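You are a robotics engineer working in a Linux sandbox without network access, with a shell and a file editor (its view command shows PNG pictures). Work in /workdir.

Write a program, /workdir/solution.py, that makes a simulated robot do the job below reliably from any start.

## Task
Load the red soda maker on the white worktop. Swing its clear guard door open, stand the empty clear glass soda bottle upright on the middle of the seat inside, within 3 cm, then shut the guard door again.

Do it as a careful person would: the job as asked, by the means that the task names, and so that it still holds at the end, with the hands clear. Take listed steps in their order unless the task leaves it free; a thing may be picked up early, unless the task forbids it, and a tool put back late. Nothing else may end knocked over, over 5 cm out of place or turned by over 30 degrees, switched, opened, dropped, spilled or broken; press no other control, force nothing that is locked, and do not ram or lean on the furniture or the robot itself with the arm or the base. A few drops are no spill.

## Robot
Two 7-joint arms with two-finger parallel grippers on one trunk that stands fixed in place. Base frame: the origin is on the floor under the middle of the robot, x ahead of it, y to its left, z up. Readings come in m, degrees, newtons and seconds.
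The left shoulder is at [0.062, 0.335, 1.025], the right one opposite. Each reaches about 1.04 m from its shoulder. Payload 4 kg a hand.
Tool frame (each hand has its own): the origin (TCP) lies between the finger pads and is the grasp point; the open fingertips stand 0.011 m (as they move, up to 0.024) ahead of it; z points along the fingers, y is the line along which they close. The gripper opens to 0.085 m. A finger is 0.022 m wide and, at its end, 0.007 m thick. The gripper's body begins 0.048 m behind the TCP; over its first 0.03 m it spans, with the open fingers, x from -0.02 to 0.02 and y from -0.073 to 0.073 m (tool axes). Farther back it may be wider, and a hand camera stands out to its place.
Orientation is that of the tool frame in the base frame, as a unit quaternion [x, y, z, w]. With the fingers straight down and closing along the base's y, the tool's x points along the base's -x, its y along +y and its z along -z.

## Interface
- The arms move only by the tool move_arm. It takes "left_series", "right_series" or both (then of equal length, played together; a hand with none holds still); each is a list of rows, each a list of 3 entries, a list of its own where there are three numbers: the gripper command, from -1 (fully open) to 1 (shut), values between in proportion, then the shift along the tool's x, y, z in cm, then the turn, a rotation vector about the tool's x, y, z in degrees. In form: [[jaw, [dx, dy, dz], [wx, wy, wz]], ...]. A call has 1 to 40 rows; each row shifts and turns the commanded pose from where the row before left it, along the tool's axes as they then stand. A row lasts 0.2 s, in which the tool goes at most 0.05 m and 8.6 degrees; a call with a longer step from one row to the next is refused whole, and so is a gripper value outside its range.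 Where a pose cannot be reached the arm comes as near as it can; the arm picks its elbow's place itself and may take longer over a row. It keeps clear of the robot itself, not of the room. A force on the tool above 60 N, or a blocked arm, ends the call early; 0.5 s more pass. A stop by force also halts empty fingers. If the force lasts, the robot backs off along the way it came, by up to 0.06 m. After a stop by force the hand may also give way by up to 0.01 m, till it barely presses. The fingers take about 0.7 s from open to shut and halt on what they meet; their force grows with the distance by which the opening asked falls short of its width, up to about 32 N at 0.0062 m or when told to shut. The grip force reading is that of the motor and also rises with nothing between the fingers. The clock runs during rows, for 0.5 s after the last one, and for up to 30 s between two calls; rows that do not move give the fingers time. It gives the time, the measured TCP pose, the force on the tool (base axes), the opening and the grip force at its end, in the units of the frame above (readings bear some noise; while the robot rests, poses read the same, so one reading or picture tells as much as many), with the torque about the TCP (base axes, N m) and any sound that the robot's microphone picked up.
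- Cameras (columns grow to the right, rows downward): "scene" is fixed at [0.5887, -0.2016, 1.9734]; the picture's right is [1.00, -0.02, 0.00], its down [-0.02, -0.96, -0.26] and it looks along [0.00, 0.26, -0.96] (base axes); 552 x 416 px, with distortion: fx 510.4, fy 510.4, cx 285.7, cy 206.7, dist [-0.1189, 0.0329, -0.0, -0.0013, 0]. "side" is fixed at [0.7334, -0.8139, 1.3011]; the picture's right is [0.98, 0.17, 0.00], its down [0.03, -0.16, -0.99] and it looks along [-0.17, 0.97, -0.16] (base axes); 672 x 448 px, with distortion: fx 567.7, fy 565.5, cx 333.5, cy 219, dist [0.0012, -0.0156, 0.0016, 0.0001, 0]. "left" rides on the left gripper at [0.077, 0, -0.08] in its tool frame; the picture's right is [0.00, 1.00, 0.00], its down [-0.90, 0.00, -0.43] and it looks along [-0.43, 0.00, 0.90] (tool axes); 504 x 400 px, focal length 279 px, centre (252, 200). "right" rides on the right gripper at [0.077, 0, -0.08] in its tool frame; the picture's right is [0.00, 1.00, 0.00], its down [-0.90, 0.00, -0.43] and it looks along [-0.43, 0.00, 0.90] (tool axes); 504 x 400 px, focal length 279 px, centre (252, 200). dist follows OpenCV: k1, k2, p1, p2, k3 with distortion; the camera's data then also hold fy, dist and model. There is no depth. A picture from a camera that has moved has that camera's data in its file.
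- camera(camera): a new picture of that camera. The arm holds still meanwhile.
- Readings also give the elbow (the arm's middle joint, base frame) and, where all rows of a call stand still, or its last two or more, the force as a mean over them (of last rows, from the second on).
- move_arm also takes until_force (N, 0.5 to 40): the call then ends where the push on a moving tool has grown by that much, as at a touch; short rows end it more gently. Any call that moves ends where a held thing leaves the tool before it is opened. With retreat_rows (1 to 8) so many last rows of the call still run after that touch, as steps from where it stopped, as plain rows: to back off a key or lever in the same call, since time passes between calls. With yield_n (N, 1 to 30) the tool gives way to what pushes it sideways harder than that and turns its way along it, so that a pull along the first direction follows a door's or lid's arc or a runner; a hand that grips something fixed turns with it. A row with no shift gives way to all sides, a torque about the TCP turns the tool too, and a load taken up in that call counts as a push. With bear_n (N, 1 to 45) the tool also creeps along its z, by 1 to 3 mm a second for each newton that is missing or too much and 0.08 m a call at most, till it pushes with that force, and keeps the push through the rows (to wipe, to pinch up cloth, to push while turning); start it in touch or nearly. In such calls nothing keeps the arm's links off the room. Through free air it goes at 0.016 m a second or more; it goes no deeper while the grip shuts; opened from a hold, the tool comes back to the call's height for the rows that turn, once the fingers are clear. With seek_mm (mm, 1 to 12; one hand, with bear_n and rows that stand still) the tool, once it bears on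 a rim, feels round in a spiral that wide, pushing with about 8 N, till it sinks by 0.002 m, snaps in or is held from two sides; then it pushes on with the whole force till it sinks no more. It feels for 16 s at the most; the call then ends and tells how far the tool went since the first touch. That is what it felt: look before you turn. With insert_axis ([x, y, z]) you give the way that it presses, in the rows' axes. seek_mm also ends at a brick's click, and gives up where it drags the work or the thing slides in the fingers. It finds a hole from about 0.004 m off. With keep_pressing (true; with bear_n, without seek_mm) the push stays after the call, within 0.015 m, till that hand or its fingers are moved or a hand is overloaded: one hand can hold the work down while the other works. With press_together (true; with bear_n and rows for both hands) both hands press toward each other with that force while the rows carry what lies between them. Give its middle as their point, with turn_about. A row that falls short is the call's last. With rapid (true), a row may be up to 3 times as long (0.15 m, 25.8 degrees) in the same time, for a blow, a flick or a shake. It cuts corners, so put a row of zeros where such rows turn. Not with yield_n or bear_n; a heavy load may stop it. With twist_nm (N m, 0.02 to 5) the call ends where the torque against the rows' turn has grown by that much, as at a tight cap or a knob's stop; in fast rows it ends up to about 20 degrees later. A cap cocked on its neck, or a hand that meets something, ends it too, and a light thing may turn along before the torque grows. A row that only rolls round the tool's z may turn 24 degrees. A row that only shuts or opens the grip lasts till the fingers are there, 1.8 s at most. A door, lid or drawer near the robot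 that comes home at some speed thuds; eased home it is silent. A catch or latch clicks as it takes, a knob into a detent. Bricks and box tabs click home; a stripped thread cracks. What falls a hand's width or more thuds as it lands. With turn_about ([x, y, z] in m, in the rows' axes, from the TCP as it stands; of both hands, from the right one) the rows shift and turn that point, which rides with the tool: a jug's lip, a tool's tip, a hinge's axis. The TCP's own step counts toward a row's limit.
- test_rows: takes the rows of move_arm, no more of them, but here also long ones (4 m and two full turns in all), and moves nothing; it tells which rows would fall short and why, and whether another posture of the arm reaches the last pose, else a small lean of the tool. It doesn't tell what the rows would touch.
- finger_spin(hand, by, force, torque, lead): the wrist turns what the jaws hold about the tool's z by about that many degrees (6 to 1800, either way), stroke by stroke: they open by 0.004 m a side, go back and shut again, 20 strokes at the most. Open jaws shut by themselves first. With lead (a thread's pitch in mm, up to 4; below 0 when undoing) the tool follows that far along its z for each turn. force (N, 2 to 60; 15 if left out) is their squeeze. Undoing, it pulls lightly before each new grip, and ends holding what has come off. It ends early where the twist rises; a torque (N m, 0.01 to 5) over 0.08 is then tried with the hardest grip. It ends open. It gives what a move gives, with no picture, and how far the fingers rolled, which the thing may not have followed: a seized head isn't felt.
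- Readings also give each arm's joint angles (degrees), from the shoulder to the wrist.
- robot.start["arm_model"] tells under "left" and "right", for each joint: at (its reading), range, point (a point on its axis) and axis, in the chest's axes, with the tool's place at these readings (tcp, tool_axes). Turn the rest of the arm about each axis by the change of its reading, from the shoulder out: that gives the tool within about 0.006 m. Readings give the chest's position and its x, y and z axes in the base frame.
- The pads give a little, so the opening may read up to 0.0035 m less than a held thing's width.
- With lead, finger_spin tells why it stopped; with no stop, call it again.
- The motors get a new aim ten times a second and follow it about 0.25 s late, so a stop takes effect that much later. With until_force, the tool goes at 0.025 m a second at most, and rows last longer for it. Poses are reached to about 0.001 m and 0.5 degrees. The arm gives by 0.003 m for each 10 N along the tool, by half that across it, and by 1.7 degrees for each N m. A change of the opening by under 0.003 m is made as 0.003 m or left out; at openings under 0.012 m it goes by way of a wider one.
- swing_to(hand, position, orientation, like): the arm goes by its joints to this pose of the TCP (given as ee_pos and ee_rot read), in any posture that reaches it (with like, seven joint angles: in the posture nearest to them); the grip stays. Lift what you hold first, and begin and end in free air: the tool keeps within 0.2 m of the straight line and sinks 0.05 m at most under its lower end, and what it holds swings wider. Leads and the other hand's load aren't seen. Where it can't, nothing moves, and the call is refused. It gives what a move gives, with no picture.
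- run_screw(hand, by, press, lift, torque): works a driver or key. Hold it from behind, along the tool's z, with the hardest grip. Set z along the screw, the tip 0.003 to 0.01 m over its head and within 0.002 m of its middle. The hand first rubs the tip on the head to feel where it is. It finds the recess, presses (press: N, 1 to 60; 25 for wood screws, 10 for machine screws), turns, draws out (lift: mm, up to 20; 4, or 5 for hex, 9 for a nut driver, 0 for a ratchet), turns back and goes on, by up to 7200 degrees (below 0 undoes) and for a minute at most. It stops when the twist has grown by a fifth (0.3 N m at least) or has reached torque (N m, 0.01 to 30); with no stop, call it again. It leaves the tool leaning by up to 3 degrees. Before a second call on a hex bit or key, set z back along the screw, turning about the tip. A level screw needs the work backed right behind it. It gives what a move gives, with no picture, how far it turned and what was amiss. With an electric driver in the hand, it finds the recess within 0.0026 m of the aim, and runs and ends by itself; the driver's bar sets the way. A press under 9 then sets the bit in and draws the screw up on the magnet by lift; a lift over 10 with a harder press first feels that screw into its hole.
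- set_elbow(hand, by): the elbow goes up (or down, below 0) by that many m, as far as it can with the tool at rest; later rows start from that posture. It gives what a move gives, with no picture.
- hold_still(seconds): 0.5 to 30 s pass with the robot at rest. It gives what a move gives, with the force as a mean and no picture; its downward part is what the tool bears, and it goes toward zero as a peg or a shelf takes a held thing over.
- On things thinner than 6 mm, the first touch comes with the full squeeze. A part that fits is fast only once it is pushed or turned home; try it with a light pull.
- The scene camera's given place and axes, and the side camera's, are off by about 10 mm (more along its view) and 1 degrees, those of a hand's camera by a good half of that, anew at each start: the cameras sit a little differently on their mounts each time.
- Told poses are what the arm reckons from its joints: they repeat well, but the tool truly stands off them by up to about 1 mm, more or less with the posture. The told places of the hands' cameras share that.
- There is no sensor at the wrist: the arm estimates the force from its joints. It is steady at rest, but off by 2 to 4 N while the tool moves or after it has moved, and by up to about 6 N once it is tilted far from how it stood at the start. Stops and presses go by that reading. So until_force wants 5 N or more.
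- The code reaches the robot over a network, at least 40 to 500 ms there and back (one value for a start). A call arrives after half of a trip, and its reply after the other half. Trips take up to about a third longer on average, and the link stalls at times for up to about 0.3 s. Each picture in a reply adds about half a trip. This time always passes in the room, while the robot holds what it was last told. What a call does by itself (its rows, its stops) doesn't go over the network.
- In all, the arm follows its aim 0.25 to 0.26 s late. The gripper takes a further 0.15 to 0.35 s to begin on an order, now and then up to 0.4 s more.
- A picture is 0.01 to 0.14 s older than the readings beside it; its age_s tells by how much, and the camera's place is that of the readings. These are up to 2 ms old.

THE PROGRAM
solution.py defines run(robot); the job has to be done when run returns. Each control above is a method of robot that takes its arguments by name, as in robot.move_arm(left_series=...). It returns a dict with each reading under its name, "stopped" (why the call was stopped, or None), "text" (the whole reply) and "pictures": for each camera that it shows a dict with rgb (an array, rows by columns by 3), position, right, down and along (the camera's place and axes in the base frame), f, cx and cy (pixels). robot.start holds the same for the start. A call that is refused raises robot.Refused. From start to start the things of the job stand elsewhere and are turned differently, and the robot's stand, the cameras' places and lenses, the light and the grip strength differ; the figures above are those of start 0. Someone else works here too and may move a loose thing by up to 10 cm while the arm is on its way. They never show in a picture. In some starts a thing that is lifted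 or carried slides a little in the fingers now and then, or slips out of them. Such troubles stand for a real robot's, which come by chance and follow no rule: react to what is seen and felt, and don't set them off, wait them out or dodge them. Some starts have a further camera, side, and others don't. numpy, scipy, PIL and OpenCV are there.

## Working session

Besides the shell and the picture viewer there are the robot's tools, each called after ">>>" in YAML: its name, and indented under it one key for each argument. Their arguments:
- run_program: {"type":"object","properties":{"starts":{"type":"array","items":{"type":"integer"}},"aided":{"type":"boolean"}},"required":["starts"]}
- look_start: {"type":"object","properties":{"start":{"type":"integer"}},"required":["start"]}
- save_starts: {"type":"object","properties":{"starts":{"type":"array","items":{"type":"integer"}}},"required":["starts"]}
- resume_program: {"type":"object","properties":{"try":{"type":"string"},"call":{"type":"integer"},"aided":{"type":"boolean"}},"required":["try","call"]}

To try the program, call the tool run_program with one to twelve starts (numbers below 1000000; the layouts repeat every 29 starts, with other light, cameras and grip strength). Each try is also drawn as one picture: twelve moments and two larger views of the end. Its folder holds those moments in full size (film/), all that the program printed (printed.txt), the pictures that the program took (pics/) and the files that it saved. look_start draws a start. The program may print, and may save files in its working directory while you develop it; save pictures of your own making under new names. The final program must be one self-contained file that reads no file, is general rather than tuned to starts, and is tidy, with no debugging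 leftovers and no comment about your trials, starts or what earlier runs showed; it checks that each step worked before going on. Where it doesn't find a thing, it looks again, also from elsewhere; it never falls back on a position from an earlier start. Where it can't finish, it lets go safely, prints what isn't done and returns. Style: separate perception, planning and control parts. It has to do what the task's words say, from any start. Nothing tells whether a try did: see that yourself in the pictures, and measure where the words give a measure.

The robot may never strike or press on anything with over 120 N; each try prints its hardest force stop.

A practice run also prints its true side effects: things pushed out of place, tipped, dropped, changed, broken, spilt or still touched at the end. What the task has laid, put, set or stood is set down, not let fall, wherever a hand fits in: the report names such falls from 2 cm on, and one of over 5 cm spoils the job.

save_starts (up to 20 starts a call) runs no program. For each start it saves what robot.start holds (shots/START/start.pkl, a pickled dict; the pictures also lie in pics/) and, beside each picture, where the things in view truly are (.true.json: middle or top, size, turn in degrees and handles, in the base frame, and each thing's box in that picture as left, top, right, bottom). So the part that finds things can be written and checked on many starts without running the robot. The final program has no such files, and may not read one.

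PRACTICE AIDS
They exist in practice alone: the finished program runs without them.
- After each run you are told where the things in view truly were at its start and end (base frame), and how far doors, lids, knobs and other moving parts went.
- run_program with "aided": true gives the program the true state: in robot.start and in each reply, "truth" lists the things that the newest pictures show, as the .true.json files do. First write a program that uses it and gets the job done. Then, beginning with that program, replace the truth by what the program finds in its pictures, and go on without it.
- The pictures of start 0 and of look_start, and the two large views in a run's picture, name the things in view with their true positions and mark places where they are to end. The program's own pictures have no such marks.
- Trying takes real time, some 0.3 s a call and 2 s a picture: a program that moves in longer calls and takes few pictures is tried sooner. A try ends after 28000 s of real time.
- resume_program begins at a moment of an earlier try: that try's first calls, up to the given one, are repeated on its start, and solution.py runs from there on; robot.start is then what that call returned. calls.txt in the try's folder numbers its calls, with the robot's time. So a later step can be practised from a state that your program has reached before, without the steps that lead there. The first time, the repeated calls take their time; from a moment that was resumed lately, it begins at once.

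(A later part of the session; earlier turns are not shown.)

>>> run_program:
  starts: [35,45,48,54,34,51,46,28,38,41]
  aided: true

```text
start 35: the program ran to its end; ended at 220 s after 118 calls; force stops 0; side effects: none; picture: runs/009_start35/film.png
truly, at the start (base frame, m): soda maker guard door middle [0.629, 0.619, 1.16], turned to 0.0 degrees (shut 0.0, open 110.0); soda bottle middle [0.353, 0.474, 1.035], turned -30.0 degrees; spotted white wine glass middle [0.281, 0.674, 1.007], turned -172.0 degrees
truly, at the end (base frame, m): soda maker guard door middle [0.629, 0.619, 1.16], turned to 0.0 degrees (shut 0.0, open 110.0); soda bottle middle [0.673, 0.671, 1.055], turned -93.0 degrees; soda maker gas key middle [0.613, 0.641, 1.416], slid to -0.0 (shut 0.0, open 0.003); soda maker clamp lever middle [0.565, 0.71, 1.529], turned to 0.0 degrees (shut 0.0, open 85.0); soda maker head middle [0.682, 0.682, 1.404], slid to 0.0 (shut 0.0, open 0.179); spotted white wine glass middle [0.281, 0.674, 1.007], turned -172.0 degrees
truly, parts that move: soda maker guard door turns from 0 (shut) to 110 (open) degrees: 0 at the start, 0 to 105.3 on the way, 0 at the end; soda maker gas key slides from 0 (shut) to 3 (open) mm: -0 at the start, -0 to -0 on the way, -0 at the end; soda maker clamp lever turns from 0 (shut) to 85 (open) degrees: 0 at the start, 0 to 0 on the way, 0 at the end; soda maker head slides from 0 (shut) to 179 (open) mm: 0 at the start, 0 to 0 on the way, 0 at the end; gas cylinder valve turns from 0 (shut) to 90 (open) degrees: 0 at the start, 0 to 0 on the way, 0 at the end; polishing mop turns from 0 (shut) to 360 (open) degrees: 0 at the start, 0 to 0 on the way, 0 at the end; glass polisher power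 switch turns from 0 (shut) to 70 (open) degrees: 0 at the start, 0 to 0 on the way, 0 at the end; left bar cupboard door turns from 0 (shut) to 108 (open) degrees: 0 at the start, 0 to 0 on the way, 0 at the end
 18.   1.  12.  91.  48.  58. -66.] 3.17 {'end': 1.833, 'first_yaw': 0.0, 'last_yaw': -0.611, 'pitch': 0.611}
DEV plan left [-118.  -90.  -25.   98.  -30.   81.  -18.] 5.62 {'way': [[-0.27, 0.03, 0.012], [-0.15, -0.002, 0.012]], 'goal': [-0.015, -0.002, 0.02], 'first_yaw': 0.785, 'last_yaw': 0.0, 'pitch': 0.175, 'gap': 0.085}
DEV the left arm has no free way
DEV plan left [-129.  -89.  -28.   83.  -26.   93.  -28.] 5.67 {'way': [[-0.27, 0.03, 0.012], [-0.15, -0.002, 0.012]], 'goal': [-0.015, -0.002, 0.02], 'first_yaw': 1.047, 'last_yaw': 0.0, 'pitch': 0.175, 'gap': 0.085}
DEV the left arm has no free way
DEV plan left [-132.  -91.  -23.   83.  -29.   95.  -24.] 5.72 {'way': [[-0.27, 0.03, 0.012], [-0.15, -0.002, 0.012]], 'goal': [-0.015, -0.002, 0.02], 'first_yaw': 1.047, 'last_yaw': 0.0, 'pitch': 0.175, 'gap': 0.085}
DEV the left arm has no free way
DEV plan left [-117.  -90.  -26.   98.  -29.   81.  -19.] 5.76 {'way': [[-0.27, 0.03, 0.012], [-0.15, -0.002, 0.012]], 'goal': [-0.015, -0.002, 0.02], 'first_yaw': 0.785, 'last_yaw': 0.0, 'pitch': 0.175, 'gap': 0.085}
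DEV the left arm has no free way
DEV plan left [-118.  -84.  -25.   93.  -29.   85.  -18.] 5.83 {'way': [[-0.27, 0.03, 0.012], [-0.15, -0.002, 0.012]], 'goal': [-0.015, -0.002, 0.02], 'first_yaw': 0.785, 'last_yaw': 0.0, 'pitch': 0.279, 'gap': 0.085}
DEV the left arm has no free way
DEV plan left [-132.  -91.  -23.   83.  -29.   95.  -24.] 5.99 {'way': [[-0.27, 0.03, 0.03], [-0.15, -0.002, 0.03]], 'goal': [-0.015, -0.002, 0.02], 'first_yaw': 1.047, 'last_yaw': 0.0, 'pitch': 0.175, 'gap': 0.085}
DEV the left arm has no free way
DEV plan left [-129.  -83.  -30.   79.  -25.   97.  -29.] 6.14 {'way': [[-0.27, 0.03, 0.012], [-0.15, -0.002, 0.012]], 'goal': [-0.015, -0.002, 0.02], 'first_yaw': 1.047, 'last_yaw': 0.0, 'pitch': 0.279, 'gap': 0.085}
DEV the left arm has no free way
DEV plan left [-124.  -93.  -17.   98.  -36.   86.  -11.] 6.14 {'way': [[-0.27, 0.03, 0.03], [-0.15, -0.002, 0.03]], 'goal': [-0.015, -0.002, 0.02], 'first_yaw': 0.785, 'last_yaw': 0.0, 'pitch': 0.175, 'gap': 0.085}
DEV the left arm has no free way
Trying again: no arm finds a way.
DEV plan left [-129.  -89.  -29.   83.  -25.   93.  -29.] 5.82 {'way': [[-0.27, 0.03, 0.012], [-0.15, -0.002, 0.012]], 'goal': [-0.015, -0.002, 0.02], 'first_yaw': 1.047, 'last_yaw': 0.0, 'pitch': 0.175, 'gap': 0.085}
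DEV plan left [ 24. -43.  47. 101.  16.  56.  18.] 3.61 {'end': 0.0, 'first_yaw': -0.613, 'last_yaw': 0.0, 'pitch': 0.611}
DEV cpu 46

start 45: the program ran to its end; ended at 201 s after 108 calls; force stops 0; side effects: none; picture: runs/009_start45/film.png
truly, at the start (base frame, m): soda maker guard door middle [0.833, -0.057, 1.16], turned to 0.0 degrees (shut 0.0, open 110.0); soda bottle middle [0.685, -0.187, 1.035], turned -90.0 degrees; soda maker cabin top [0.915, -0.05, 0.93], turned -90.0 degrees; spotted red wine glass middle [0.558, 0.3, 1.017], turned 15.0 degrees; spotted white wine glass middle [0.558, 0.17, 1.007], turned 143.0 degrees; glass polisher power switch middle [0.779, 0.23, 0.962], turned to 0.0 degrees (shut 0.0, open 70.0); polishing mop middle [0.885, 0.23, 1.137], turned to 0.0 degrees (shut 0.0, open 360.0)
truly, at the end (base frame, m): soda maker guard door middle [0.833, -0.057, 1.16], turned to 0.0 degrees (shut 0.0, open 110.0); soda bottle middle [0.897, -0.052, 1.055], turned -90.0 degrees; spotted red wine glass middle [0.558, 0.3, 1.017], turned 15.0 degrees
truly, parts that move: soda maker guard door turns from 0 (shut) to 110 (open) degrees: 0 at the start, 0 to 105.8 on the way, 0 at the end; glass polisher power switch turns from 0 (shut) to 70 (open) degrees: 0 at the start, 0 to 0 on the way, 0 at the end; polishing mop turns from 0 (shut) to 360 (open) degrees: 0 at the start, 0 to 0 on the way, 0 at the end; soda maker gas key slides from 0 (shut) to 3 (open) mm: -0 at the start, -0 to -0 on the way, -0 at the end; soda maker head slides from 0 (shut) to 179 (open) mm: 0 at the start, 0 to 0 on the way, 0 at the end; soda maker clamp lever turns from 0 (shut) to 85 (open) degrees: 0 at the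 start, 0 to 0 on the way, 0 at the end; gas cylinder valve turns from 0 (shut) to 90 (open) degrees: 0 at the start, 0 to 0 on the way, 0 at the end; left bar cupboard door turns from 0 (shut) to 108 (open) degrees: 0 at the start, 0 to 0 on the way, 0 at the end
DEV plan left [ 90. -61.  11.  88.  42.  84. -11.] 1.28 {}
DEV plan right [-12. -24.  36.  92. -55.  92.  72.] 0.73 {}
DEV plan left [ 68.  33.  61.  58. -31.  47.   2.] 3.32 {'end': 1.833, 'first_yaw': -0.349, 'last_yaw': -0.611, 'pitch': 0.611}
DEV plan right [-107.  -74.  -36.  120. -112.   79.   53.] 5.06 {'way': [[-0.19, -0.07, 0.012], [-0.15, -0.002, 0.012]], 'goal': [-0.015, -0.002, 0.02], 'first_yaw': 0.0, 'last_yaw': 0.0, 'pitch': 0.175, 'gap': 0.085}
DEV the robot refused a move (it found no way there; nothing moved)
DEV plan right [-114.  -79.  -29.  120. -115.   89.   49.] 5.09 {'way': [[-0.19, -0.07, 0.012], [-0.15, -0.002, 0.012]], 'goal': [-0.015, -0.002, 0.02], 'first_yaw': 0.0, 'last_yaw': 0.0, 'pitch': 0.175, 'gap': 0.085}
DEV plan left [ 32.   5.  33.  87. -43.  48.  53.] 3.51 {'end': 0.0, 'first_yaw': -0.625, 'last_yaw': -0.175, 'pitch': 0.611}
DEV cpu 23

start 48: the program ran to its end; ended at 180 s after 101 calls; force stops 0; side effects: none; picture: runs/009_start48/film.png
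truly, at the start (base frame, m): soda maker guard door middle [0.833, -0.007, 1.16], turned to 0.0 degrees (shut 0.0, open 110.0); soda bottle middle [0.795, -0.158, 1.035], turned -8.0 degrees; soda maker cabin top [0.915, 0.0, 0.93], turned -90.0 degrees; spotted red wine glass middle [0.625, 0.189, 1.017], turned 15.0 degrees; spotted white wine glass middle [0.625, 0.059, 1.007], turned 143.0 degrees
truly, at the end (base frame, m): soda maker guard door middle [0.833, -0.007, 1.16], turned to 0.0 degrees (shut 0.0, open 110.0); soda bottle middle [0.9, -0.002, 1.055], turned -7.0 degrees
truly, parts that move: soda maker guard door turns from 0 (shut) to 110 (open) degrees: 0 at the start, 0 to 105.3 on the way, 0 at the end; soda maker gas key slides from 0 (shut) to 3 (open) mm: -0 at the start, -0 to -0 on the way, -0 at the end; soda maker clamp lever turns from 0 (shut) to 85 (open) degrees: 0 at the start, 0 to 0 on the way, 0 at the end; soda maker head slides from 0 (shut) to 179 (open) mm: 0 at the start, 0 to 0 on the way, 0 at the end; gas cylinder valve turns from 0 (shut) to 90 (open) degrees: 0 at the start, 0 to 0 on the way, 0 at the end; polishing mop turns from 0 (shut) to 360 (open) degrees: 0 at the start, 0 to 0 on the way, 0 at the end; glass polisher power switch turns from 0 (shut) to 70 (open) degrees: 0 at the start, 0 to 0 on the way, 0 at the end
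DEV plan left [ -1. -24.  43.  90. -53.  92.  72.] 0.74 {}
DEV plan right [  6. -27.  44.  90. -49.  88.  69.] 0.72 {}
DEV plan left [ 52.  24.  44.  67. -37.  44.  25.] 3.3 {'end': 1.833, 'first_yaw': -0.524, 'last_yaw': -0.611, 'pitch': 0.611}
DEV plan right [  5.  13. -29. 104. -65. -37.  61.] 5.2 {'way': [[-0.17, -0.07, 0.012], [-0.15, -0.002, 0.012]], 'goal': [-0.015, -0.002, 0.02], 'first_yaw': 0.0, 'last_yaw': 0.0, 'pitch': 0.175, 'gap': 0.085}
DEV plan left [ 21.   4.  28.  87. -47.  52.  59.] 3.29 {'end': 0.0, 'first_yaw': -0.616, 'last_yaw': 0.0, 'pitch': 0.611}
DEV cpu 16

start 54: the program ran to its end; ended at 174 s after 108 calls; force stops 0; side effects: none; picture: runs/009_start54/film.png
truly, at the start (base frame, m): soda maker guard door middle [0.833, -0.007, 1.16], turned to 0.0 degrees (shut 0.0, open 110.0); soda bottle middle [0.513, 0.057, 1.035], turned -75.0 degrees; soda maker cabin top [0.915, 0.0, 0.93], turned -90.0 degrees; spotted white wine glass middle [0.582, 0.22, 1.007], turned 143.0 degrees; spotted red wine glass middle [0.582, 0.35, 1.017], turned 15.0 degrees
truly, at the end (base frame, m): soda maker guard door middle [0.833, -0.007, 1.16], turned to 0.0 degrees (shut 0.0, open 110.0); soda bottle middle [0.898, 0.002, 1.055], turned -105.0 degrees; spotted red wine glass middle [0.582, 0.35, 1.017], turned 15.0 degrees
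truly, parts that move: soda maker guard door turns from 0 (shut) to 110 (open) degrees: 0 at the start, 0 to 106.4 on the way, 0 at the end; soda maker gas key slides from 0 (shut) to 3 (open) mm: -0 at the start, -0 to -0 on the way, -0 at the end; soda maker clamp lever turns from 0 (shut) to 85 (open) degrees: 0 at the start, 0 to 0 on the way, 0 at the end; soda maker head slides from 0 (shut) to 179 (open) mm: 0 at the start, 0 to 0 on the way, 0 at the end; gas cylinder valve turns from 0 (shut) to 90 (open) degrees: 0 at the start, 0 to 0 on the way, 0 at the end; polishing mop turns from 0 (shut) to 360 (open) degrees: 0 at the start, 0 to 0 on the way, 0 at the end; glass polisher power switch turns from 0 (shut) to 70 (open) degrees: 0 at the start, 0 to 0 on the way, 0 at the end; left bar cupboard door turns from 0 (shut) to 108 (open) degrees: 0 at the start, 0 to 0 on the way, 0 at the end
DEV plan left [ -1. -24.  43.  90. -53.  92.  72.] 0.73 {}
DEV plan right [  6. -27.  44.  90. -49.  88.  69.] 0.74 {}
DEV plan left [ 52.  24.  44.  66. -37.  44.  25.] 3.31 {'end': 1.833, 'first_yaw': -0.524, 'last_yaw': -0.611, 'pitch': 0.611}
DEV plan right [ 56. -11.  -5. 127. -68. -33.  57.] 5.83 {'way': [[-0.276, 0.027, 0.012], [-0.15, -0.002, 0.012]], 'goal': [-0.015, -0.002, 0.02], 'first_yaw': 0.524, 'last_yaw': 0.0, 'pitch': 0.175, 'gap': 0.085}
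DEV plan left [ 18.   5.  26.  87. -47.  53.  60.] 3.57 {'end': 0.0, 'first_yaw': -0.627, 'last_yaw': 0.0, 'pitch': 0.611}
DEV cpu 29

start 34: the program ran to its end; ended at 179 s after 107 calls; force stops 0; side effects: none; picture: runs/009_start34/film.png
truly, at the start (base frame, m): soda maker guard door middle [0.833, -0.007, 1.16], turned to 0.0 degrees (shut 0.0, open 110.0); soda bottle middle [0.729, -0.221, 1.035], turned 95.0 degrees; soda maker cabin top [0.915, 0.0, 0.93], turned -90.0 degrees; spotted red wine glass middle [0.625, 0.179, 1.017], turned 15.0 degrees; spotted white wine glass middle [0.625, 0.049, 1.007], turned 143.0 degrees
truly, at the end (base frame, m): soda maker guard door middle [0.833, -0.007, 1.16], turned to 0.0 degrees (shut 0.0, open 110.0); soda bottle middle [0.901, 0.0, 1.055], turned 95.0 degrees
truly, parts that move: soda maker guard door turns from 0 (shut) to 110 (open) degrees: 0 at the start, 0 to 105.3 on the way, 0 at the end; soda maker gas key slides from 0 (shut) to 3 (open) mm: -0 at the start, -0 to -0 on the way, -0 at the end; soda maker clamp lever turns from 0 (shut) to 85 (open) degrees: 0 at the start, 0 to 0 on the way, 0 at the end; soda maker head slides from 0 (shut) to 179 (open) mm: 0 at the start, 0 to 0 on the way, 0 at the end; gas cylinder valve turns from 0 (shut) to 90 (open) degrees: 0 at the start, 0 to 0 on the way, 0 at the end; polishing mop turns from 0 (shut) to 360 (open) degrees: 0 at the start, 0 to 0 on the way, 0 at the end; glass polisher power switch turns from 0 (shut) to 70 (open) degrees: 0 at the start, 0 to 0 on the way, 0 at the end; tap spout turns from 0 (shut) to 60 (open) degrees: 0 at the start, 0 to 0 on the way, 0 at the end
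DEV plan left [ -1. -24.  43.  90. -53.  92.  72.] 0.74 {}
DEV plan right [  6. -27.  44.  90. -49.  88.  69.] 0.73 {}
DEV plan left [ 52.  24.  44.  67. -37.  44.  25.] 3.3 {'end': 1.833, 'first_yaw': -0.524, 'last_yaw': -0.611, 'pitch': 0.611}
DEV plan right [  6.  -0. -17. 118. -56. -28.  48.] 5.38 {'way': [[-0.17, -0.13, 0.012], [-0.15, -0.002, 0.012]], 'goal': [-0.015, -0.002, 0.02], 'first_yaw': 0.0, 'last_yaw': 0.0, 'pitch': 0.175, 'gap': 0.085}
DEV plan left [ 17.   4.  24.  87. -46.  52.  59.] 3.32 {'end': 0.0, 'first_yaw': -0.616, 'last_yaw': -0.175, 'pitch': 0.611}
DEV cpu 21

start 51: the program ran to its end; ended at 243 s after 141 calls; force stops 0; side effects: none; picture: runs/009_start51/film.png
truly, at the start (base frame, m): soda maker guard door middle [0.833, -0.007, 1.16], turned to 0.0 degrees (shut 0.0, open 110.0); soda bottle middle [0.623, 0.113, 1.035], turned -89.0 degrees; soda maker cabin top [0.915, 0.0, 0.93], turned -90.0 degrees
truly, at the end (base frame, m): soda maker guard door middle [0.833, -0.007, 1.16], turned to 0.0 degrees (shut 0.0, open 110.0); soda bottle middle [0.901, -0.002, 1.055], turned -117.0 degrees
truly, parts that move: soda maker guard door turns from 0 (shut) to 110 (open) degrees: 0 at the start, 0 to 106.7 on the way, 0 at the end; soda maker gas key slides from 0 (shut) to 3 (open) mm: -0 at the start, -0 to -0 on the way, -0 at the end; soda maker head slides from 0 (shut) to 179 (open) mm: 0 at the start, 0 to 0 on the way, 0 at the end; soda maker clamp lever turns from 0 (shut) to 85 (open) degrees: 0 at the start, 0 to 0 on the way, 0 at the end; polishing mop turns from 0 (shut) to 360 (open) degrees: 0 at the start, 0 to 0 on the way, 0 at the end; glass polisher power switch turns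 from 0 (shut) to 70 (open) degrees: 0 at the start, 0 to 0 on the way, 0 at the end; gas cylinder valve turns from 0 (shut) to 90 (open) degrees: 0 at the start, 0 to 0 on the way, 0 at the end
DEV plan left [ -1. -24.  43.  90. -53.  92.  72.] 0.72 {}
DEV plan right [  6. -27.  44.  90. -49.  88.  69.] 0.74 {}
DEV plan right [  37.   11.   29.  106. -103.   53.  114.] 0.94 {'way': [[-0.231, -0.029, 0.012], [-0.17, -0.17, 0.012]], 'goal': [-0.17, -0.17, 0.0], 'first_yaw': 1.047, 'last_yaw': 0.524, 'pitch': 0.175, 'gap': 0.085}
DEV plan left [ 54.  24.  47.  67. -39.  45.  27.] 3.31 {'end': 1.833, 'first_yaw': -0.524, 'last_yaw': -0.611, 'pitch': 0.611}
DEV plan right [ 18.   5. -14. 112. -66. -35.  56.] 5.05 {'way': [[-0.17, -0.15, 0.012], [-0.15, -0.002, 0.012]], 'goal': [-0.015, -0.002, 0.02], 'first_yaw': 0.0, 'last_yaw': 0.0, 'pitch': 0.175, 'gap': 0.085}
DEV plan left [ 15.   5.  23.  86. -48.  54.  61.] 3.76 {'end': 0.0, 'first_yaw': -0.634, 'last_yaw': 0.0, 'pitch': 0.611}
DEV cpu 25

start 46: the program ran to its end; ended at 343 s after 187 calls; force stops 0; side effects: none; picture: runs/009_start46/film.png
truly, at the start (base frame, m): soda maker guard door middle [0.833, -0.007, 1.16], turned to 0.0 degrees (shut 0.0, open 110.0); soda bottle middle [0.695, 0.161, 1.035], turned 98.0 degrees; soda maker cabin top [0.915, 0.0, 0.93], turned -90.0 degrees; spotted white wine glass middle [0.582, 0.22, 1.007], turned 143.0 degrees; spotted red wine glass middle [0.582, 0.35, 1.017], turned 15.0 degrees
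truly, at the end (base frame, m): soda maker guard door middle [0.833, -0.007, 1.16], turned to 0.0 degrees (shut 0.0, open 110.0); soda bottle middle [0.896, 0.0, 1.055], turned 59.0 degrees; spotted red wine glass middle [0.582, 0.35, 1.017], turned 15.0 degrees
truly, parts that move: soda maker guard door turns from 0 (shut) to 110 (open) degrees: 0 at the start, 0 to 105.4 on the way, 0 at the end; soda maker gas key slides from 0 (shut) to 3 (open) mm: -0 at the start, -0 to -0 on the way, -0 at the end; soda maker head slides from 0 (shut) to 179 (open) mm: 0 at the start, 0 to 0 on the way, 0 at the end; soda maker clamp lever turns from 0 (shut) to 85 (open) degrees: 0 at the start, 0 to 0 on the way, 0 at the end; polishing mop turns from 0 (shut) to 360 (open) degrees: 0 at the start, 0 to 0 on the way, 0 at the end; glass polisher power switch turns from 0 (shut) to 70 (open) degrees: 0 at the start, 0 to 0 on the way, 0 at the end; gas cylinder valve turns from 0 (shut) to 90 (open) degrees: 0 at the start, 0 to 0 on the way, 0 at the end; tap spout turns from 0 (shut) to 60 (open) degrees: 0 at the start, 0 to 0 on the way, 0 at the end
DEV plan left [ -1. -24.  43.  90. -53.  92.  72.] 0.72 {}
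DEV plan right [  6. -27.  44.  90. -49.  88.  69.] 0.75 {}
DEV plan right [  38.   23.   30.   91. -104.   53.  108.] 0.96 {'way': [[-0.19, -0.09, 0.012], [-0.15, -0.17, 0.012]], 'goal': [-0.15, -0.17, 0.0], 'first_yaw': 1.047, 'last_yaw': 0.524, 'pitch': 0.175, 'gap': 0.085}
DEV plan left [ 56.  25.  52.  67. -43.  46.  29.] 3.31 {'end': 1.833, 'first_yaw': -0.524, 'last_yaw': -0.611, 'pitch': 0.611}
DEV plan right [  9.   8. -22. 109. -65. -35.  57.] 5.08 {'way': [[-0.17, -0.09, 0.012], [-0.15, -0.002, 0.012]], 'goal': [-0.015, -0.002, 0.02], 'first_yaw': 0.0, 'last_yaw': 0.0, 'pitch': 0.175, 'gap': 0.085}
DEV plan right [ 26.  14. -11. 101. -56. -26.  52.] 5.16 {'way': [[-0.17, -0.01, 0.012], [-0.15, -0.002, 0.012]], 'goal': [-0.015, -0.002, 0.02], 'first_yaw': 0.262, 'last_yaw': 0.0, 'pitch': 0.175, 'gap': 0.085}
DEV plan left [ 21.   4.  29.  87. -47.  52.  59.] 3.35 {'end': 0.0, 'first_yaw': -0.618, 'last_yaw': 0.0, 'pitch': 0.611}
DEV cpu 24

start 28: the program ran to its end; ended at 563 s after 317 calls; force stops 0; side effects: soda bottle tipped; picture: runs/009_start28/film.png
truly, at the start (base frame, m): soda maker guard door middle [0.883, -0.007, 1.16], turned to 0.0 degrees (shut 0.0, open 110.0); soda bottle middle [0.732, -0.142, 1.035], turned -10.0 degrees; soda maker cabin top [0.965, 0.0, 0.93], turned -90.0 degrees
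truly, at the end (base frame, m): soda maker guard door middle [0.798, 0.093, 1.16], turned to 106.1 degrees (shut 0.0, open 110.0); soda bottle middle [0.872, 0.009, 0.968], turned -59.0 degrees; soda maker gas key middle [0.886, 0.02, 1.416], slid to -0.0 (shut 0.0, open 0.003); soda maker head middle [0.965, 0.0, 1.404], slid to 0.0 (shut 0.0, open 0.179); gas cylinder valve middle [1.064, -0.115, 1.286], turned to 0.0 degrees (shut 0.0, open 90.0); spotted white wine glass middle [0.725, 0.22, 1.007], turned 143.0 degrees; soda maker clamp lever middle [0.902, 0.102, 1.529], turned to 0.0 degrees (shut 0.0, open 85.0); polishing mop middle [0.935, 0.28, 1.137], turned to 0.0 degrees (shut 0.0, open 360.0); glass polisher power switch middle [0.829, 0.28, 0.962], turned to 0.0 degrees (shut 0.0, open 70.0); spotted red wine glass middle [0.725, 0.35, 1.017], turned 15.0 degrees
truly, parts that move: soda maker guard door turns from 0 (shut) to 110 (open) degrees: 0 at the start, 0 to 106.1 on the way, 106.1 at the end; soda maker gas key slides from 0 (shut) to 3 (open) mm: -0 at the start, -0 to -0 on the way, -0 at the end; soda maker head slides from 0 (shut) to 179 (open) mm: 0 at the start, 0 to 0 on the way, 0 at the end; soda maker clamp lever turns from 0 (shut) to 85 (open) degrees: 0 at the start, 0 to 0 on the way, 0 at the end; gas cylinder valve turns from 0 (shut) to 90 (open) degrees: 0 at the start, 0 to 0 on the way, 0 at the end; polishing mop turns from 0 (shut) to 360 (open) degrees: 0 at the start, 0 to 0 on the way, 0 at the end; glass polisher power switch turns from 0 (shut) to 70 (open) degrees: 0 at the start, 0 to 0 on the way, 0 at the end
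in: the left arm has no free way.
Trying again: the left arm has no free way.
DEV plan right [  5.  30. -39.  84. -61. -31.  73.] 5.73 {'way': [[-0.21, -0.01, 0.012], [-0.15, -0.002, 0.012]], 'goal': [-0.015, -0.002, 0.02], 'first_yaw': 0.262, 'last_yaw': 0.0, 'pitch': 0.175, 'gap': 0.085}
Trying again: the fingers missed the bottle's neck.
DEV plan right [  3.  30. -42.  84. -61. -32.  74.] 5.73 {'way': [[-0.21, -0.01, 0.012], [-0.15, -0.002, 0.012]], 'goal': [-0.015, -0.002, 0.02], 'first_yaw': 0.262, 'last_yaw': 0.0, 'pitch': 0.175, 'gap': 0.085}
Trying again: the fingers missed the bottle's neck.
DEV plan right [  2.  31. -45.  84. -61. -34.  76.] 5.73 {'way': [[-0.21, -0.01, 0.012], [-0.15, -0.002, 0.012]], 'goal': [-0.015, -0.002, 0.02], 'first_yaw': 0.262, 'last_yaw': 0.0, 'pitch': 0.175, 'gap': 0.085}
Trying again: the fingers missed the bottle's neck.
DEV plan right [  0.  32. -48.  84. -61. -35.  77.] 5.73 {'way': [[-0.21, -0.01, 0.012], [-0.15, -0.002, 0.012]], 'goal': [-0.015, -0.002, 0.02], 'first_yaw': 0.262, 'last_yaw': 0.0, 'pitch': 0.175, 'gap': 0.085}
Trying again: the fingers missed the bottle's neck.
DEV plan right [  3.  31. -42.  84. -61. -32.  74.] 5.73 {'way': [[-0.21, -0.01, 0.012], [-0.15, -0.002, 0.012]], 'goal': [-0.015, -0.002, 0.02], 'first_yaw': 0.262, 'last_yaw': 0.0, 'pitch': 0.175, 'gap': 0.085}
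Trying again: the fingers missed the bottle's neck.
DEV plan right [  0.  32. -49.  84. -61. -35.  77.] 5.73 {'way': [[-0.21, -0.01, 0.012], [-0.15, -0.002, 0.012]], 'goal': [-0.015, -0.002, 0.02], 'first_yaw': 0.262, 'last_yaw': 0.0, 'pitch': 0.175, 'gap': 0.085}
Trying again: the fingers missed the bottle's neck.
DEV plan right [  0.  32. -49.  84. -61. -35.  77.] 5.73 {'way': [[-0.21, -0.01, 0.012], [-0.15, -0.002, 0.012]], 'goal': [-0.015, -0.002, 0.02], 'first_yaw': 0.262, 'last_yaw': 0.0, 'pitch': 0.175, 'gap': 0.085}
Trying again: the fingers missed the bottle's neck.
DEV plan right [  0.  32. -48.  84. -61. -35.  77.] 5.73 {'way': [[-0.21, -0.01, 0.012], [-0.15, -0.002, 0.012]], 'goal': [-0.015, -0.002, 0.02], 'first_yaw': 0.262, 'last_yaw': 0.0, 'pitch': 0.175, 'gap': 0.085}
Trying again: the fingers missed the bottle's neck.
DEV plan right [  0.  32. -48.  84. -61. -35.  77.] 5.73 {'way': [[-0.21, -0.01, 0.012], [-0.15, -0.002, 0.012]], 'goal': [-0.015, -0.002, 0.02], 'first_yaw': 0.262, 'last_yaw': 0.0, 'pitch': 0.175, 'gap': 0.085}
Trying again: the fingers missed the bottle's neck.
Not done: too many tries.
DEV cpu 42

start 38: the program ran to its end; ended at 195 s after 108 calls; force stops 0; side effects: none; picture: runs/009_start38/film.png
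truly, at the start (base frame, m): soda maker guard door middle [0.883, -0.007, 1.16], turned to 0.0 degrees (shut 0.0, open 110.0); soda bottle middle [0.566, 0.05, 1.035], turned -166.0 degrees; soda maker cabin top [0.965, 0.0, 0.93], turned -90.0 degrees; spotted white wine glass middle [0.675, 0.178, 1.007], turned 143.0 degrees; spotted red wine glass middle [0.675, 0.308, 1.017], turned 15.0 degrees
truly, at the end (base frame, m): soda maker guard door middle [0.883, -0.007, 1.16], turned to 0.0 degrees (shut 0.0, open 110.0); soda bottle middle [0.951, -0.003, 1.055], turned 179.0 degrees
truly, parts that move: soda maker guard door turns from 0 (shut) to 110 (open) degrees: 0 at the start, 0 to 106.5 on the way, 0 at the end; soda maker clamp lever turns from 0 (shut) to 85 (open) degrees: 0 at the start, 0 to 0 on the way, 0 at the end; soda maker gas key slides from 0 (shut) to 3 (open) mm: -0 at the start, -0 to -0 on the way, -0 at the end; soda maker head slides from 0 (shut) to 179 (open) mm: 0 at the start, 0 to 0 on the way, 0 at the end; gas cylinder valve turns from 0 (shut) to 90 (open) degrees: 0 at the start, 0 to 0 on the way, 0 at the end; polishing mop turns from 0 (shut) to 360 (open) degrees: 0 at the start, 0 to 0 on the way, 0 at the end; glass polisher power switch turns from 0 (shut) to 70 (open) degrees: 0 at the start, 0 to 0 on the way, 0 at the end; left bar cupboard door turns from 0 (shut) to 108 (open) degrees: 0 at the start, 0 to 0 on the way, 0 at the end
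DEV plan left [ -7. -24.  39.  91. -54.  91.  72.] 0.73 {}
DEV plan right [ -5. -25.  39.  91. -53.  90.  71.] 0.74 {}
DEV plan left [ 37.  29.  26.  55. -29.  46.  20.] 3.45 {'end': 1.833, 'first_yaw': -0.524, 'last_yaw': -0.611, 'pitch': 0.611}
DEV plan right [ 18.   5. -54. 114. -80. -58.  64.] 5.54 {'way': [[-0.274, 0.024, 0.012], [-0.15, -0.002, 0.012]], 'goal': [-0.015, -0.002, 0.02], 'first_yaw': 0.262, 'last_yaw': 0.0, 'pitch': 0.175, 'gap': 0.085}
DEV plan left [ 14.  12.  25.  78. -51.  56.  61.] 3.7 {'end': 0.0, 'first_yaw': -0.63, 'last_yaw': -0.175, 'pitch': 0.611}
DEV cpu 26

start 41: the program ran to its end; ended at 554 s after 437 calls; force stops 0; side effects: soda bottle tipped; spotted glass was pushed out of place; picture: runs/009_start41/film.png
truly, at the start (base frame, m): soda maker guard door middle [0.833, -0.007, 1.16], turned to 0.0 degrees (shut 0.0, open 110.0); soda bottle middle [0.613, -0.107, 1.035], turned 0.0 degrees; soda maker cabin top [0.915, 0.0, 0.93], turned -90.0 degrees; spotted red wine glass middle [0.625, 0.167, 1.017], turned 15.0 degrees; spotted white wine glass middle [0.625, 0.037, 1.007], turned 143.0 degrees
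truly, at the end (base frame, m): soda maker guard door middle [0.748, 0.093, 1.16], turned to 105.8 degrees (shut 0.0, open 110.0); soda bottle middle [0.676, -0.028, 0.95], turned -83.0 degrees; soda maker cabin top [0.915, 0.0, 0.93], turned -90.0 degrees; spotted white wine glass middle [0.587, 0.082, 1.008], turned -138.0 degrees; soda maker gas key middle [0.836, 0.02, 1.416], slid to -0.0 (shut 0.0, open 0.003); spotted red wine glass middle [0.625, 0.167, 1.017], turned 15.0 degrees; soda maker head middle [0.915, 0.0, 1.404], slid to 0.0 (shut 0.0, open 0.179); soda maker clamp lever middle [0.852, 0.102, 1.529], turned to 0.0 degrees (shut 0.0, open 85.0); gas cylinder valve middle [1.014, -0.115, 1.286], turned to 0.0 degrees (shut 0.0, open 90.0); polishing mop middle [0.885, 0.28, 1.137], turned to 0.0 degrees (shut 0.0, open 360.0)
truly, parts that move: soda maker guard door turns from 0 (shut) to 110 (open) degrees: 0 at the start, 0 to 105.8 on the way, 105.8 at the end; soda maker gas key slides from 0 (shut) to 3 (open) mm: -0 at the start, -0 to -0 on the way, -0 at the end; soda maker clamp lever turns from 0 (shut) to 85 (open) degrees: 0 at the start, 0 to 0 on the way, 0 at the end; soda maker head slides from 0 (shut) to 179 (open) mm: 0 at the start, 0 to 0 on the way, 0 at the end; gas cylinder valve turns from 0 (shut) to 90 (open) degrees: 0 at the start, 0 to 0 on the way, 0 at the end; polishing mop turns from 0 (shut) to 360 (open) degrees: 0 at the start, 0 to 0 on the way, 0 at the end; glass polisher power switch turns from 0 (shut) to 70 (open) degrees: 0 at the start, 0 to 0 on the way, 0 at the end; left bar cupboard door turns from 0 (shut) to 108 (open) degrees: 0 at the start, 0 to 0 on the way, 0 at the end
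he bottle's neck.
DEV plan right [ 18.   2. -25. 115. -61. -32.  53.] 5.11 {'way': [[-0.194, -0.015, 0.012], [-0.15, -0.002, 0.012]], 'goal': [-0.015, -0.002, 0.02], 'first_yaw': 0.262, 'last_yaw': 0.0, 'pitch': 0.175, 'gap': 0.085}
Trying again: the fingers missed the bottle's neck.
DEV plan right [ 30.   2. -12. 116. -61. -31.  53.] 5.17 {'way': [[-0.194, -0.015, 0.012], [-0.15, -0.002, 0.012]], 'goal': [-0.015, -0.002, 0.02], 'first_yaw': 0.262, 'last_yaw': 0.0, 'pitch': 0.175, 'gap': 0.085}
Trying again: the fingers missed the bottle's neck.
DEV plan right [ 18.   2. -25. 115. -61. -32.  53.] 5.12 {'way': [[-0.194, -0.015, 0.012], [-0.15, -0.002, 0.012]], 'goal': [-0.015, -0.002, 0.02], 'first_yaw': 0.262, 'last_yaw': 0.0, 'pitch': 0.175, 'gap': 0.085}
Trying again: the fingers missed the bottle's neck.
DEV plan right [  1.   3. -42. 115. -62. -33.  54.] 5.18 {'way': [[-0.194, -0.015, 0.012], [-0.15, -0.002, 0.012]], 'goal': [-0.015, -0.002, 0.02], 'first_yaw': 0.262, 'last_yaw': 0.0, 'pitch': 0.175, 'gap': 0.085}
Trying again: the fingers missed the bottle's neck.
DEV plan right [ 14.   2. -29. 115. -61. -32.  53.] 5.12 {'way': [[-0.194, -0.015, 0.012], [-0.15, -0.002, 0.012]], 'goal': [-0.015, -0.002, 0.02], 'first_yaw': 0.262, 'last_yaw': 0.0, 'pitch': 0.175, 'gap': 0.085}
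Trying again: the fingers missed the bottle's neck.
DEV plan right [ 22.   2. -21. 116. -61. -31.  53.] 5.12 {'way': [[-0.194, -0.015, 0.012], [-0.15, -0.002, 0.012]], 'goal': [-0.015, -0.002, 0.02], 'first_yaw': 0.262, 'last_yaw': 0.0, 'pitch': 0.175, 'gap': 0.085}
Trying again: the fingers missed the bottle's neck.
DEV plan right [-105.  -90.  -23.  104. -107.   82.   20.] 5.19 {'way': [[-0.194, -0.015, 0.012], [-0.15, -0.002, 0.012]], 'goal': [-0.015, -0.002, 0.02], 'first_yaw': 0.0, 'last_yaw': 0.0, 'pitch': 0.175, 'gap': 0.085}
DEV the robot refused a move (it found no way there; nothing moved)
DEV plan right [-105.  -90.  -22.  104. -107.   83.   20.] 5.19 {'way': [[-0.194, -0.015, 0.012], [-0.15, -0.002, 0.012]], 'goal': [-0.015, -0.002, 0.02], 'first_yaw': 0.0, 'last_yaw': 0.0, 'pitch': 0.175, 'gap': 0.085}
DEV the robot refused a move (it found no way there; nothing moved)
DEV plan right [ 35.   1.  -8. 116. -61. -31.  52.] 5.23 {'way': [[-0.194, -0.015, 0.012], [-0.15, -0.002, 0.012]], 'goal': [-0.015, -0.002, 0.02], 'first_yaw': 0.262, 'last_yaw': 0.0, 'pitch': 0.175, 'gap': 0.085}
Trying again: the fingers missed the bottle's neck.
Not done: too many tries.
DEV cpu 55
```

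```bash
cd /workdir; for s in 28 41 46; do echo "== $s"; head -12 runs/009_start$s/printed.txt | cut -c1-110; grep -E ' r t' runs/009_start$s/moves.txt | grep move_ | sed -E 's/\[[-0-9]+, [-0-9]+, [-0-9]+, [-0-9]+, [-0-9]+, [-0-9]+, [-0-9]+\]//' | cut -c1-260 | head -$([ $s = 46 ] && echo 34 || echo 17); done
```

```text
== 28
DEV plan left [ -7. -24.  39.  91. -54.  91.  72.] 0.75 {}
DEV plan right [ -5. -25.  39.  92. -53.  90.  71.] 0.73 {}
DEV plan left [ 37.  29.  26.  55. -29.  46.  20.] 3.45 {'end': 1.833, 'first_yaw': -0.524, 'last_yaw': -0.611
DEV plan left [-116.  -92.   -5.   70. -116.   86.  -17.] 5.26 {'way': [[-0.192, -0.072, 0.012], [-0.15, -0.00
Trying again: the left arm has no free way.
Trying again: the left arm has no free way.
Trying again: the left arm has no free way.
DEV plan right [  5.  30. -39.  84. -61. -31.  73.] 5.73 {'way': [[-0.21, -0.01, 0.012], [-0.15, -0.002, 0.012
Trying again: the fingers missed the bottle's neck.
DEV plan right [  3.  30. -42.  84. -61. -32.  74.] 5.73 {'way': [[-0.21, -0.01, 0.012], [-0.15, -0.002, 0.012
Trying again: the fingers missed the bottle's neck.
DEV plan right [  2.  31. -45.  84. -61. -34.  76.] 5.73 {'way': [[-0.21, -0.01, 0.012], [-0.15, -0.002, 0.012
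# 88 move_ r t171 [0.7637, -0.0204, 1.2478]   F [0.9, -2.3, 1.4] gap 0.0851  [([0.872, 0.009, 0.968], 82)]
# 92 move_ r t175 [0.835, 0.0002, 1.2006]   F [-0.5, -1.8, 1.1] gap 0.0851  [([0.872, 0.009, 0.968], 82)]
# 96 move_ r t179 [0.8587, 0.0048, 1.1495]   F [-0.3, -2.1, 1.6] gap 0.0851  [([0.872, 0.009, 0.968], 82)]
# 98 move_ r t182 [0.8586, 0.0049, 1.1494]   F [-0.7, -2.7, 1.4] gap 0.0  [([0.872, 0.009, 0.968], 82)]
# 99 move_ r t184 [0.8586, 0.0049, 1.1494]   F [-0.6, -2.7, 1.3] gap 0.032  [([0.872, 0.009, 0.968], 82)]
# 100 move_ r t187 [0.7781, -0.0169, 1.1648]   F [2.1, -0.8, 0.8] gap 0.032  [([0.872, 0.009, 0.968], 82)]
# 101 move_ r t189 [0.7791, -0.0169, 1.2389]   F [-1.0, -0.1, 0.4] gap 0.032  [([0.872, 0.009, 0.968], 82)]
# 102 move_ r t191 [0.7788, -0.0167, 1.2394]   F [-1.5, -0.3, 0.1] gap 0.0851  [([0.872, 0.009, 0.968], 82)]
# 115 move_ r t217 [0.7636, -0.0197, 1.2482]   F [-0.8, 0.8, 2.1] gap 0.0851  [([0.872, 0.009, 0.968], 82)]
# 119 move_ r t221 [0.8352, -0.0015, 1.1994]   F [-0.2, -1.2, 0.7] gap 0.0851  [([0.872, 0.009, 0.968], 82)]
# 123 move_ r t226 [0.8584, 0.0066, 1.1501]   F [-0.5, -0.7, 1.3] gap 0.0851  [([0.872, 0.009, 0.968], 82)]
# 125 move_ r t229 [0.8583, 0.0064, 1.1504]   F [-0.5, -0.7, 1.3] gap 0.0  [([0.872, 0.009, 0.968], 82)]
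# 126 move_ r t231 [0.8583, 0.0064, 1.1504]   F [-0.5, -0.6, 1.3] gap 0.032  [([0.872, 0.009, 0.968], 82)]
# 127 move_ r t233 [0.7793, -0.0156, 1.1649]   F [1.1, -0.3, 1.0] gap 0.032  [([0.872, 0.009, 0.968], 82)]
# 128 move_ r t235 [0.779, -0.0146, 1.2407]   F [-0.5, -0.2, -1.3] gap 0.032  [([0.872, 0.009, 0.968], 82)]
# 129 move_ r t238 [0.7791, -0.0146, 1.2398]   F [-0.5, -0.3, -1.3] gap 0.0848  [([0.872, 0.009, 0.968], 82)]
# 142 move_ r t264 [0.7638, -0.0199, 1.248]   F [-0.4, -1.0, 0.7] gap 0.0848  [([0.872, 0.009, 0.968], 82)]
== 41
DEV plan left [ -1. -24.  43.  90. -53.  92.  72.] 0.74 {}
DEV plan right [  6. -27.  44.  90. -49.  88.  69.] 0.74 {}
DEV plan left [ 52.  24.  44.  67. -37.  44.  25.] 3.31 {'end': 1.833, 'first_yaw': -0.524, 'last_yaw': -0.611
DEV plan right [ 11.  -2. -45. 119. -84. -55.  64.] 5.44 {'way': [[-0.27, -0.09, 0.012], [-0.15, -0.002, 0.012
DEV plan right [ 16.   2. -27. 115. -61. -32.  53.] 5.12 {'way': [[-0.194, -0.015, 0.012], [-0.15, -0.002, 0.0
Trying again: the fingers missed the bottle's neck.
DEV plan right [ 21.   2. -22. 115. -61. -32.  53.] 5.11 {'way': [[-0.194, -0.015, 0.012], [-0.15, -0.002, 0.0
Trying again: the fingers missed the bottle's neck.
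DEV plan right [ 25.   2. -18. 116. -61. -31.  53.] 5.13 {'way': [[-0.194, -0.015, 0.012], [-0.15, -0.002, 0.0
Trying again: the fingers missed the bottle's neck.
DEV plan right [ 22.   2. -21. 116. -61. -31.  53.] 5.11 {'way': [[-0.194, -0.015, 0.012], [-0.15, -0.002, 0.0
Trying again: the fingers missed the bottle's neck.
# 42 move_ r t70 [0.5008, -0.1073, 1.248]   F [0.4, -1.0, 2.4] gap 0.0851  [([0.613, -0.107, 1.035], 0)]
# 47 move_ r t72 [0.5744, -0.1071, 1.1992]   F [-1.1, -1.2, 2.7] gap 0.0851  [([0.613, -0.107, 1.035], 0)]
# 52 move_ r t75 [0.5993, -0.1065, 1.1498]   F [0.2, -1.4, 2.5] gap 0.0851  [([0.613, -0.107, 1.035], 0)]
# 54 move_ r t77 [0.5991, -0.1067, 1.1505]   F [0.1, -1.1, 2.5] gap 0.034  [([0.613, -0.107, 1.035], 0)]
# 56 move_ r t82 [0.7516, -0.0034, 1.162]   F [-1.4, -3.8, 2.3] gap 0.0329  [([0.714, -0.014, 1.04], 13)]
# 58 move_ r t84 [0.7516, -0.002, 1.1816]   F [-0.6, -2.7, -3.2] gap 0.0318  [([0.749, -0.004, 1.054], 5)]
# 60 move_ r t90 [0.8611, -0.0025, 1.1836]   F [-0.2, -1.3, 0.7] gap 0.0318  [([0.849, -0.004, 1.055], 1)]
# 62 move_ r t91 [0.8693, -0.0035, 1.1838]   F [-2.1, -1.4, 7.7] gap 0.0318  [([0.853, -0.005, 1.056], 2)]
# 64 move_ r t92 [0.8852, -0.0024, 1.1845]   F [-2.0, -2.4, 15.8] gap 0.0318  [([0.862, -0.004, 1.058], 5)]
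# 66 move_ r t94 [0.8866, -0.0021, 1.1797]   F [-0.7, -2.8, -0.9] gap 0.0326 stopped in row 7 (right hand): the force on the tool changed by as much as was asked; the commanded pose now lies on the row's line, as far along as the tool got [([0.863, -0.004, 1.0
# 68 move_ r t96 [0.8869, -0.0013, 1.1838]   F [-0.6, -1.6, 4.3] gap 0.0433  [([0.853, -0.004, 1.055], 0)]
# 69 move_ r t98 [0.8362, -0.002, 1.1807]   F [0.4, -1.7, 6.3] gap 0.0429  [([0.827, -0.004, 1.055], 12)]
# 71 move_ r t100 [0.6996, -0.0035, 1.2495]   F [-1.0, -0.3, 2.3] gap 0.0433  [([0.676, -0.025, 0.951], 90)]
# 73 move_ r t102 [0.6999, -0.0034, 1.2487]   F [-1.6, 0.0, 2.6] gap 0.0851  [([0.676, -0.028, 0.95], 91)]
# 87 move_ r t126 [0.5671, -0.0573, 1.2483]   F [0.6, -1.7, 1.2] gap 0.0851  [([0.676, -0.028, 0.95], 91)]
# 92 move_ r t128 [0.6398, -0.0381, 1.2002]   F [0.5, -1.7, 3.0] gap 0.0851  [([0.676, -0.028, 0.95], 91)]
# 97 move_ r t131 [0.6631, -0.0317, 1.15]   F [0.0, -2.1, 1.3] gap 0.0851  [([0.676, -0.028, 0.95], 91)]
== 46
DEV plan left [ -1. -24.  43.  90. -53.  92.  72.] 0.72 {}
DEV plan right [  6. -27.  44.  90. -49.  88.  69.] 0.75 {}
DEV plan right [  38.   23.   30.   91. -104.   53.  108.] 0.96 {'way': [[-0.19, -0.09, 0.012], [-0.15, -0.17,
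DEV plan left [ 56.  25.  52.  67. -43.  46.  29.] 3.31 {'end': 1.833, 'first_yaw': -0.524, 'last_yaw': -0.611
DEV plan right [  9.   8. -22. 109. -65. -35.  57.] 5.08 {'way': [[-0.17, -0.09, 0.012], [-0.15, -0.002, 0.012
DEV plan right [ 26.  14. -11. 101. -56. -26.  52.] 5.16 {'way': [[-0.17, -0.01, 0.012], [-0.15, -0.002, 0.012
DEV plan left [ 21.   4.  29.  87. -47.  52.  59.] 3.35 {'end': 0.0, 'first_yaw': -0.618, 'last_yaw': 0.0, 'pi
DEV cpu 24
# 14 move_ r t27 [0.6385, 0.0639, 1.2476]   F [0.3, -0.7, -2.5] gap 0.0852  [([0.695, 0.161, 1.035], 0)]
# 19 move_ r t33 [0.6762, 0.1272, 1.1999]   F [-0.4, -1.2, -1.9] gap 0.0852  [([0.695, 0.161, 1.035], 0)]
# 24 move_ r t39 [0.6881, 0.1507, 1.1502]   F [-1.1, -1.6, -1.7] gap 0.0852  [([0.695, 0.161, 1.035], 0)]
# 26 move_ r t42 [0.6884, 0.15, 1.1508]   F [1.4, -2.8, -1.2] gap 0.0339  [([0.695, 0.161, 1.035], 0)]
# 28 move_ r t50 [0.7552, -0.1768, 1.1617]   F [0.4, -1.4, -7.2] gap 0.0339  [([0.766, -0.17, 1.044], 0)]
# 30 move_ r t53 [0.7533, -0.177, 1.1531]   F [0.5, -1.1, -1.1] gap 0.0339  [([0.764, -0.169, 1.035], 0)]
# 32 move_ r t57 [0.7536, -0.1768, 1.1531]   F [-0.4, -1.2, -3.2] gap 0.0435  [([0.765, -0.169, 1.035], 0)]
# 33 move_ r t59 [0.7094, -0.2018, 1.156]   F [-0.2, -0.5, -2.2] gap 0.0435  [([0.765, -0.169, 1.035], 0)]
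# 35 move_ r t62 [0.6768, -0.2209, 1.2168]   F [-0.7, -0.7, -2.3] gap 0.0435  [([0.765, -0.169, 1.035], 0)]
# 37 move_ r t65 [0.6771, -0.2208, 1.2159]   F [-0.5, -0.5, -2.6] gap 0.0849  [([0.765, -0.169, 1.035], 0)]
# 75 move_ r t145 [0.653, -0.1687, 1.2474]   F [-0.4, -0.7, -1.8] gap 0.0849  [([0.765, -0.169, 1.035], 0)]
# 80 move_ r t150 [0.727, -0.1694, 1.2002]   F [-0.2, 0.0, -1.1] gap 0.0849  [([0.765, -0.169, 1.035], 0)]
# 85 move_ r t156 [0.7512, -0.1686, 1.1501]   F [-0.8, -0.2, -1.0] gap 0.0849  [([0.765, -0.169, 1.035], 0)]
# 87 move_ r t159 [0.7508, -0.1689, 1.1509]   F [-0.9, -1.3, -0.5] gap 0.0348  [([0.765, -0.168, 1.035], 0)]
# 89 move_ r t164 [0.7508, -0.0035, 1.1649]   F [0.3, -4.3, 2.9] gap 0.0339  [([0.763, -0.013, 1.038], 5)]
# 91 move_ r t167 [0.7518, -0.0013, 1.179]   F [-0.3, -0.7, -7.1] gap 0.0333  [([0.763, -0.003, 1.051], 3)]
# 93 move_ r t173 [0.8621, -0.0039, 1.1816]   F [-2.7, -0.1, -4.6] gap 0.0333  [([0.843, -0.006, 1.059], 18)]
# 95 move_ r t176 [0.8703, -0.0022, 1.1748]   F [-1.0, 0.9, -4.7] gap 0.0333  [([0.844, -0.003, 1.054], 21)]
# 97 move_ r t178 [0.8859, -0.0032, 1.1759]   F [-3.4, -0.6, -2.5] gap 0.0333  [([0.855, -0.004, 1.057], 24)]
# 99 move_ r t180 [0.8867, -0.0022, 1.1709]   F [0.9, -0.6, -0.4] gap 0.0333  [([0.853, -0.003, 1.054], 26)]
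# 101 move_ r t184 [0.8867, -0.0021, 1.1709]   F [0.6, -0.3, -0.7] gap 0.0429  [([0.824, -0.003, 1.046], 14)]
# 102 move_ r t186 [0.8376, -0.002, 1.1782]   F [0.6, -0.7, -1.4] gap 0.0429  [([0.78, -0.004, 1.038], 6)]
# 104 move_ r t190 [0.6988, -0.003, 1.253]   F [1.8, -1.3, -1.3] gap 0.0429  [([0.78, -0.004, 1.038], 6)]
# 106 move_ r t193 [0.699, -0.0033, 1.253]   F [2.0, -1.0, -1.4] gap 0.0852  [([0.78, -0.004, 1.038], 6)]
# 120 move_ r t223 [0.6718, -0.0331, 1.2476]   F [0.2, -1.5, -0.3] gap 0.0852  [([0.78, -0.004, 1.038], 6)]
# 125 move_ r t228 [0.7434, -0.0141, 1.2009]   F [0.5, -0.4, -1.6] gap 0.0852  [([0.78, -0.004, 1.038], 6)]
# 130 move_ r t234 [0.766, -0.008, 1.1497]   F [-0.1, -0.5, -0.3] gap 0.0852  [([0.78, -0.004, 1.038], 6)]
# 132 move_ r t237 [0.7656, -0.008, 1.1502]   F [-0.8, 0.0, 0.0] gap 0.0363  [([0.781, -0.005, 1.038], 6)]
# 134 move_ r t241 [0.7518, -0.0025, 1.1605]   F [0.7, 0.2, -5.4] gap 0.0357  [([0.765, -0.001, 1.048], 4)]
# 136 move_ r t244 [0.7517, -0.002, 1.1831]   F [0.8, -1.3, -7.4] gap 0.0357  [([0.764, -0.001, 1.07], 4)]
# 138 move_ r t250 [0.8607, -0.0018, 1.1831]   F [-0.2, -0.4, -5.4] gap 0.0357  [([0.873, 0.0, 1.07], 4)]
# 140 move_ r t253 [0.8709, -0.0026, 1.1755]   F [-0.7, -0.4, -6.5] gap 0.0351  [([0.881, 0.0, 1.057], 3)]
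# 142 move_ r t256 [0.8861, -0.0024, 1.1748]   F [0.5, 0.3, -5.1] gap 0.0351  [([0.893, -0.001, 1.056], 2)]
# 144 move_ r t258 [0.8858, -0.0028, 1.1747]   F [1.4, 0.7, 2.0] gap 0.0348  [([0.893, -0.001, 1.056], 2)]
```

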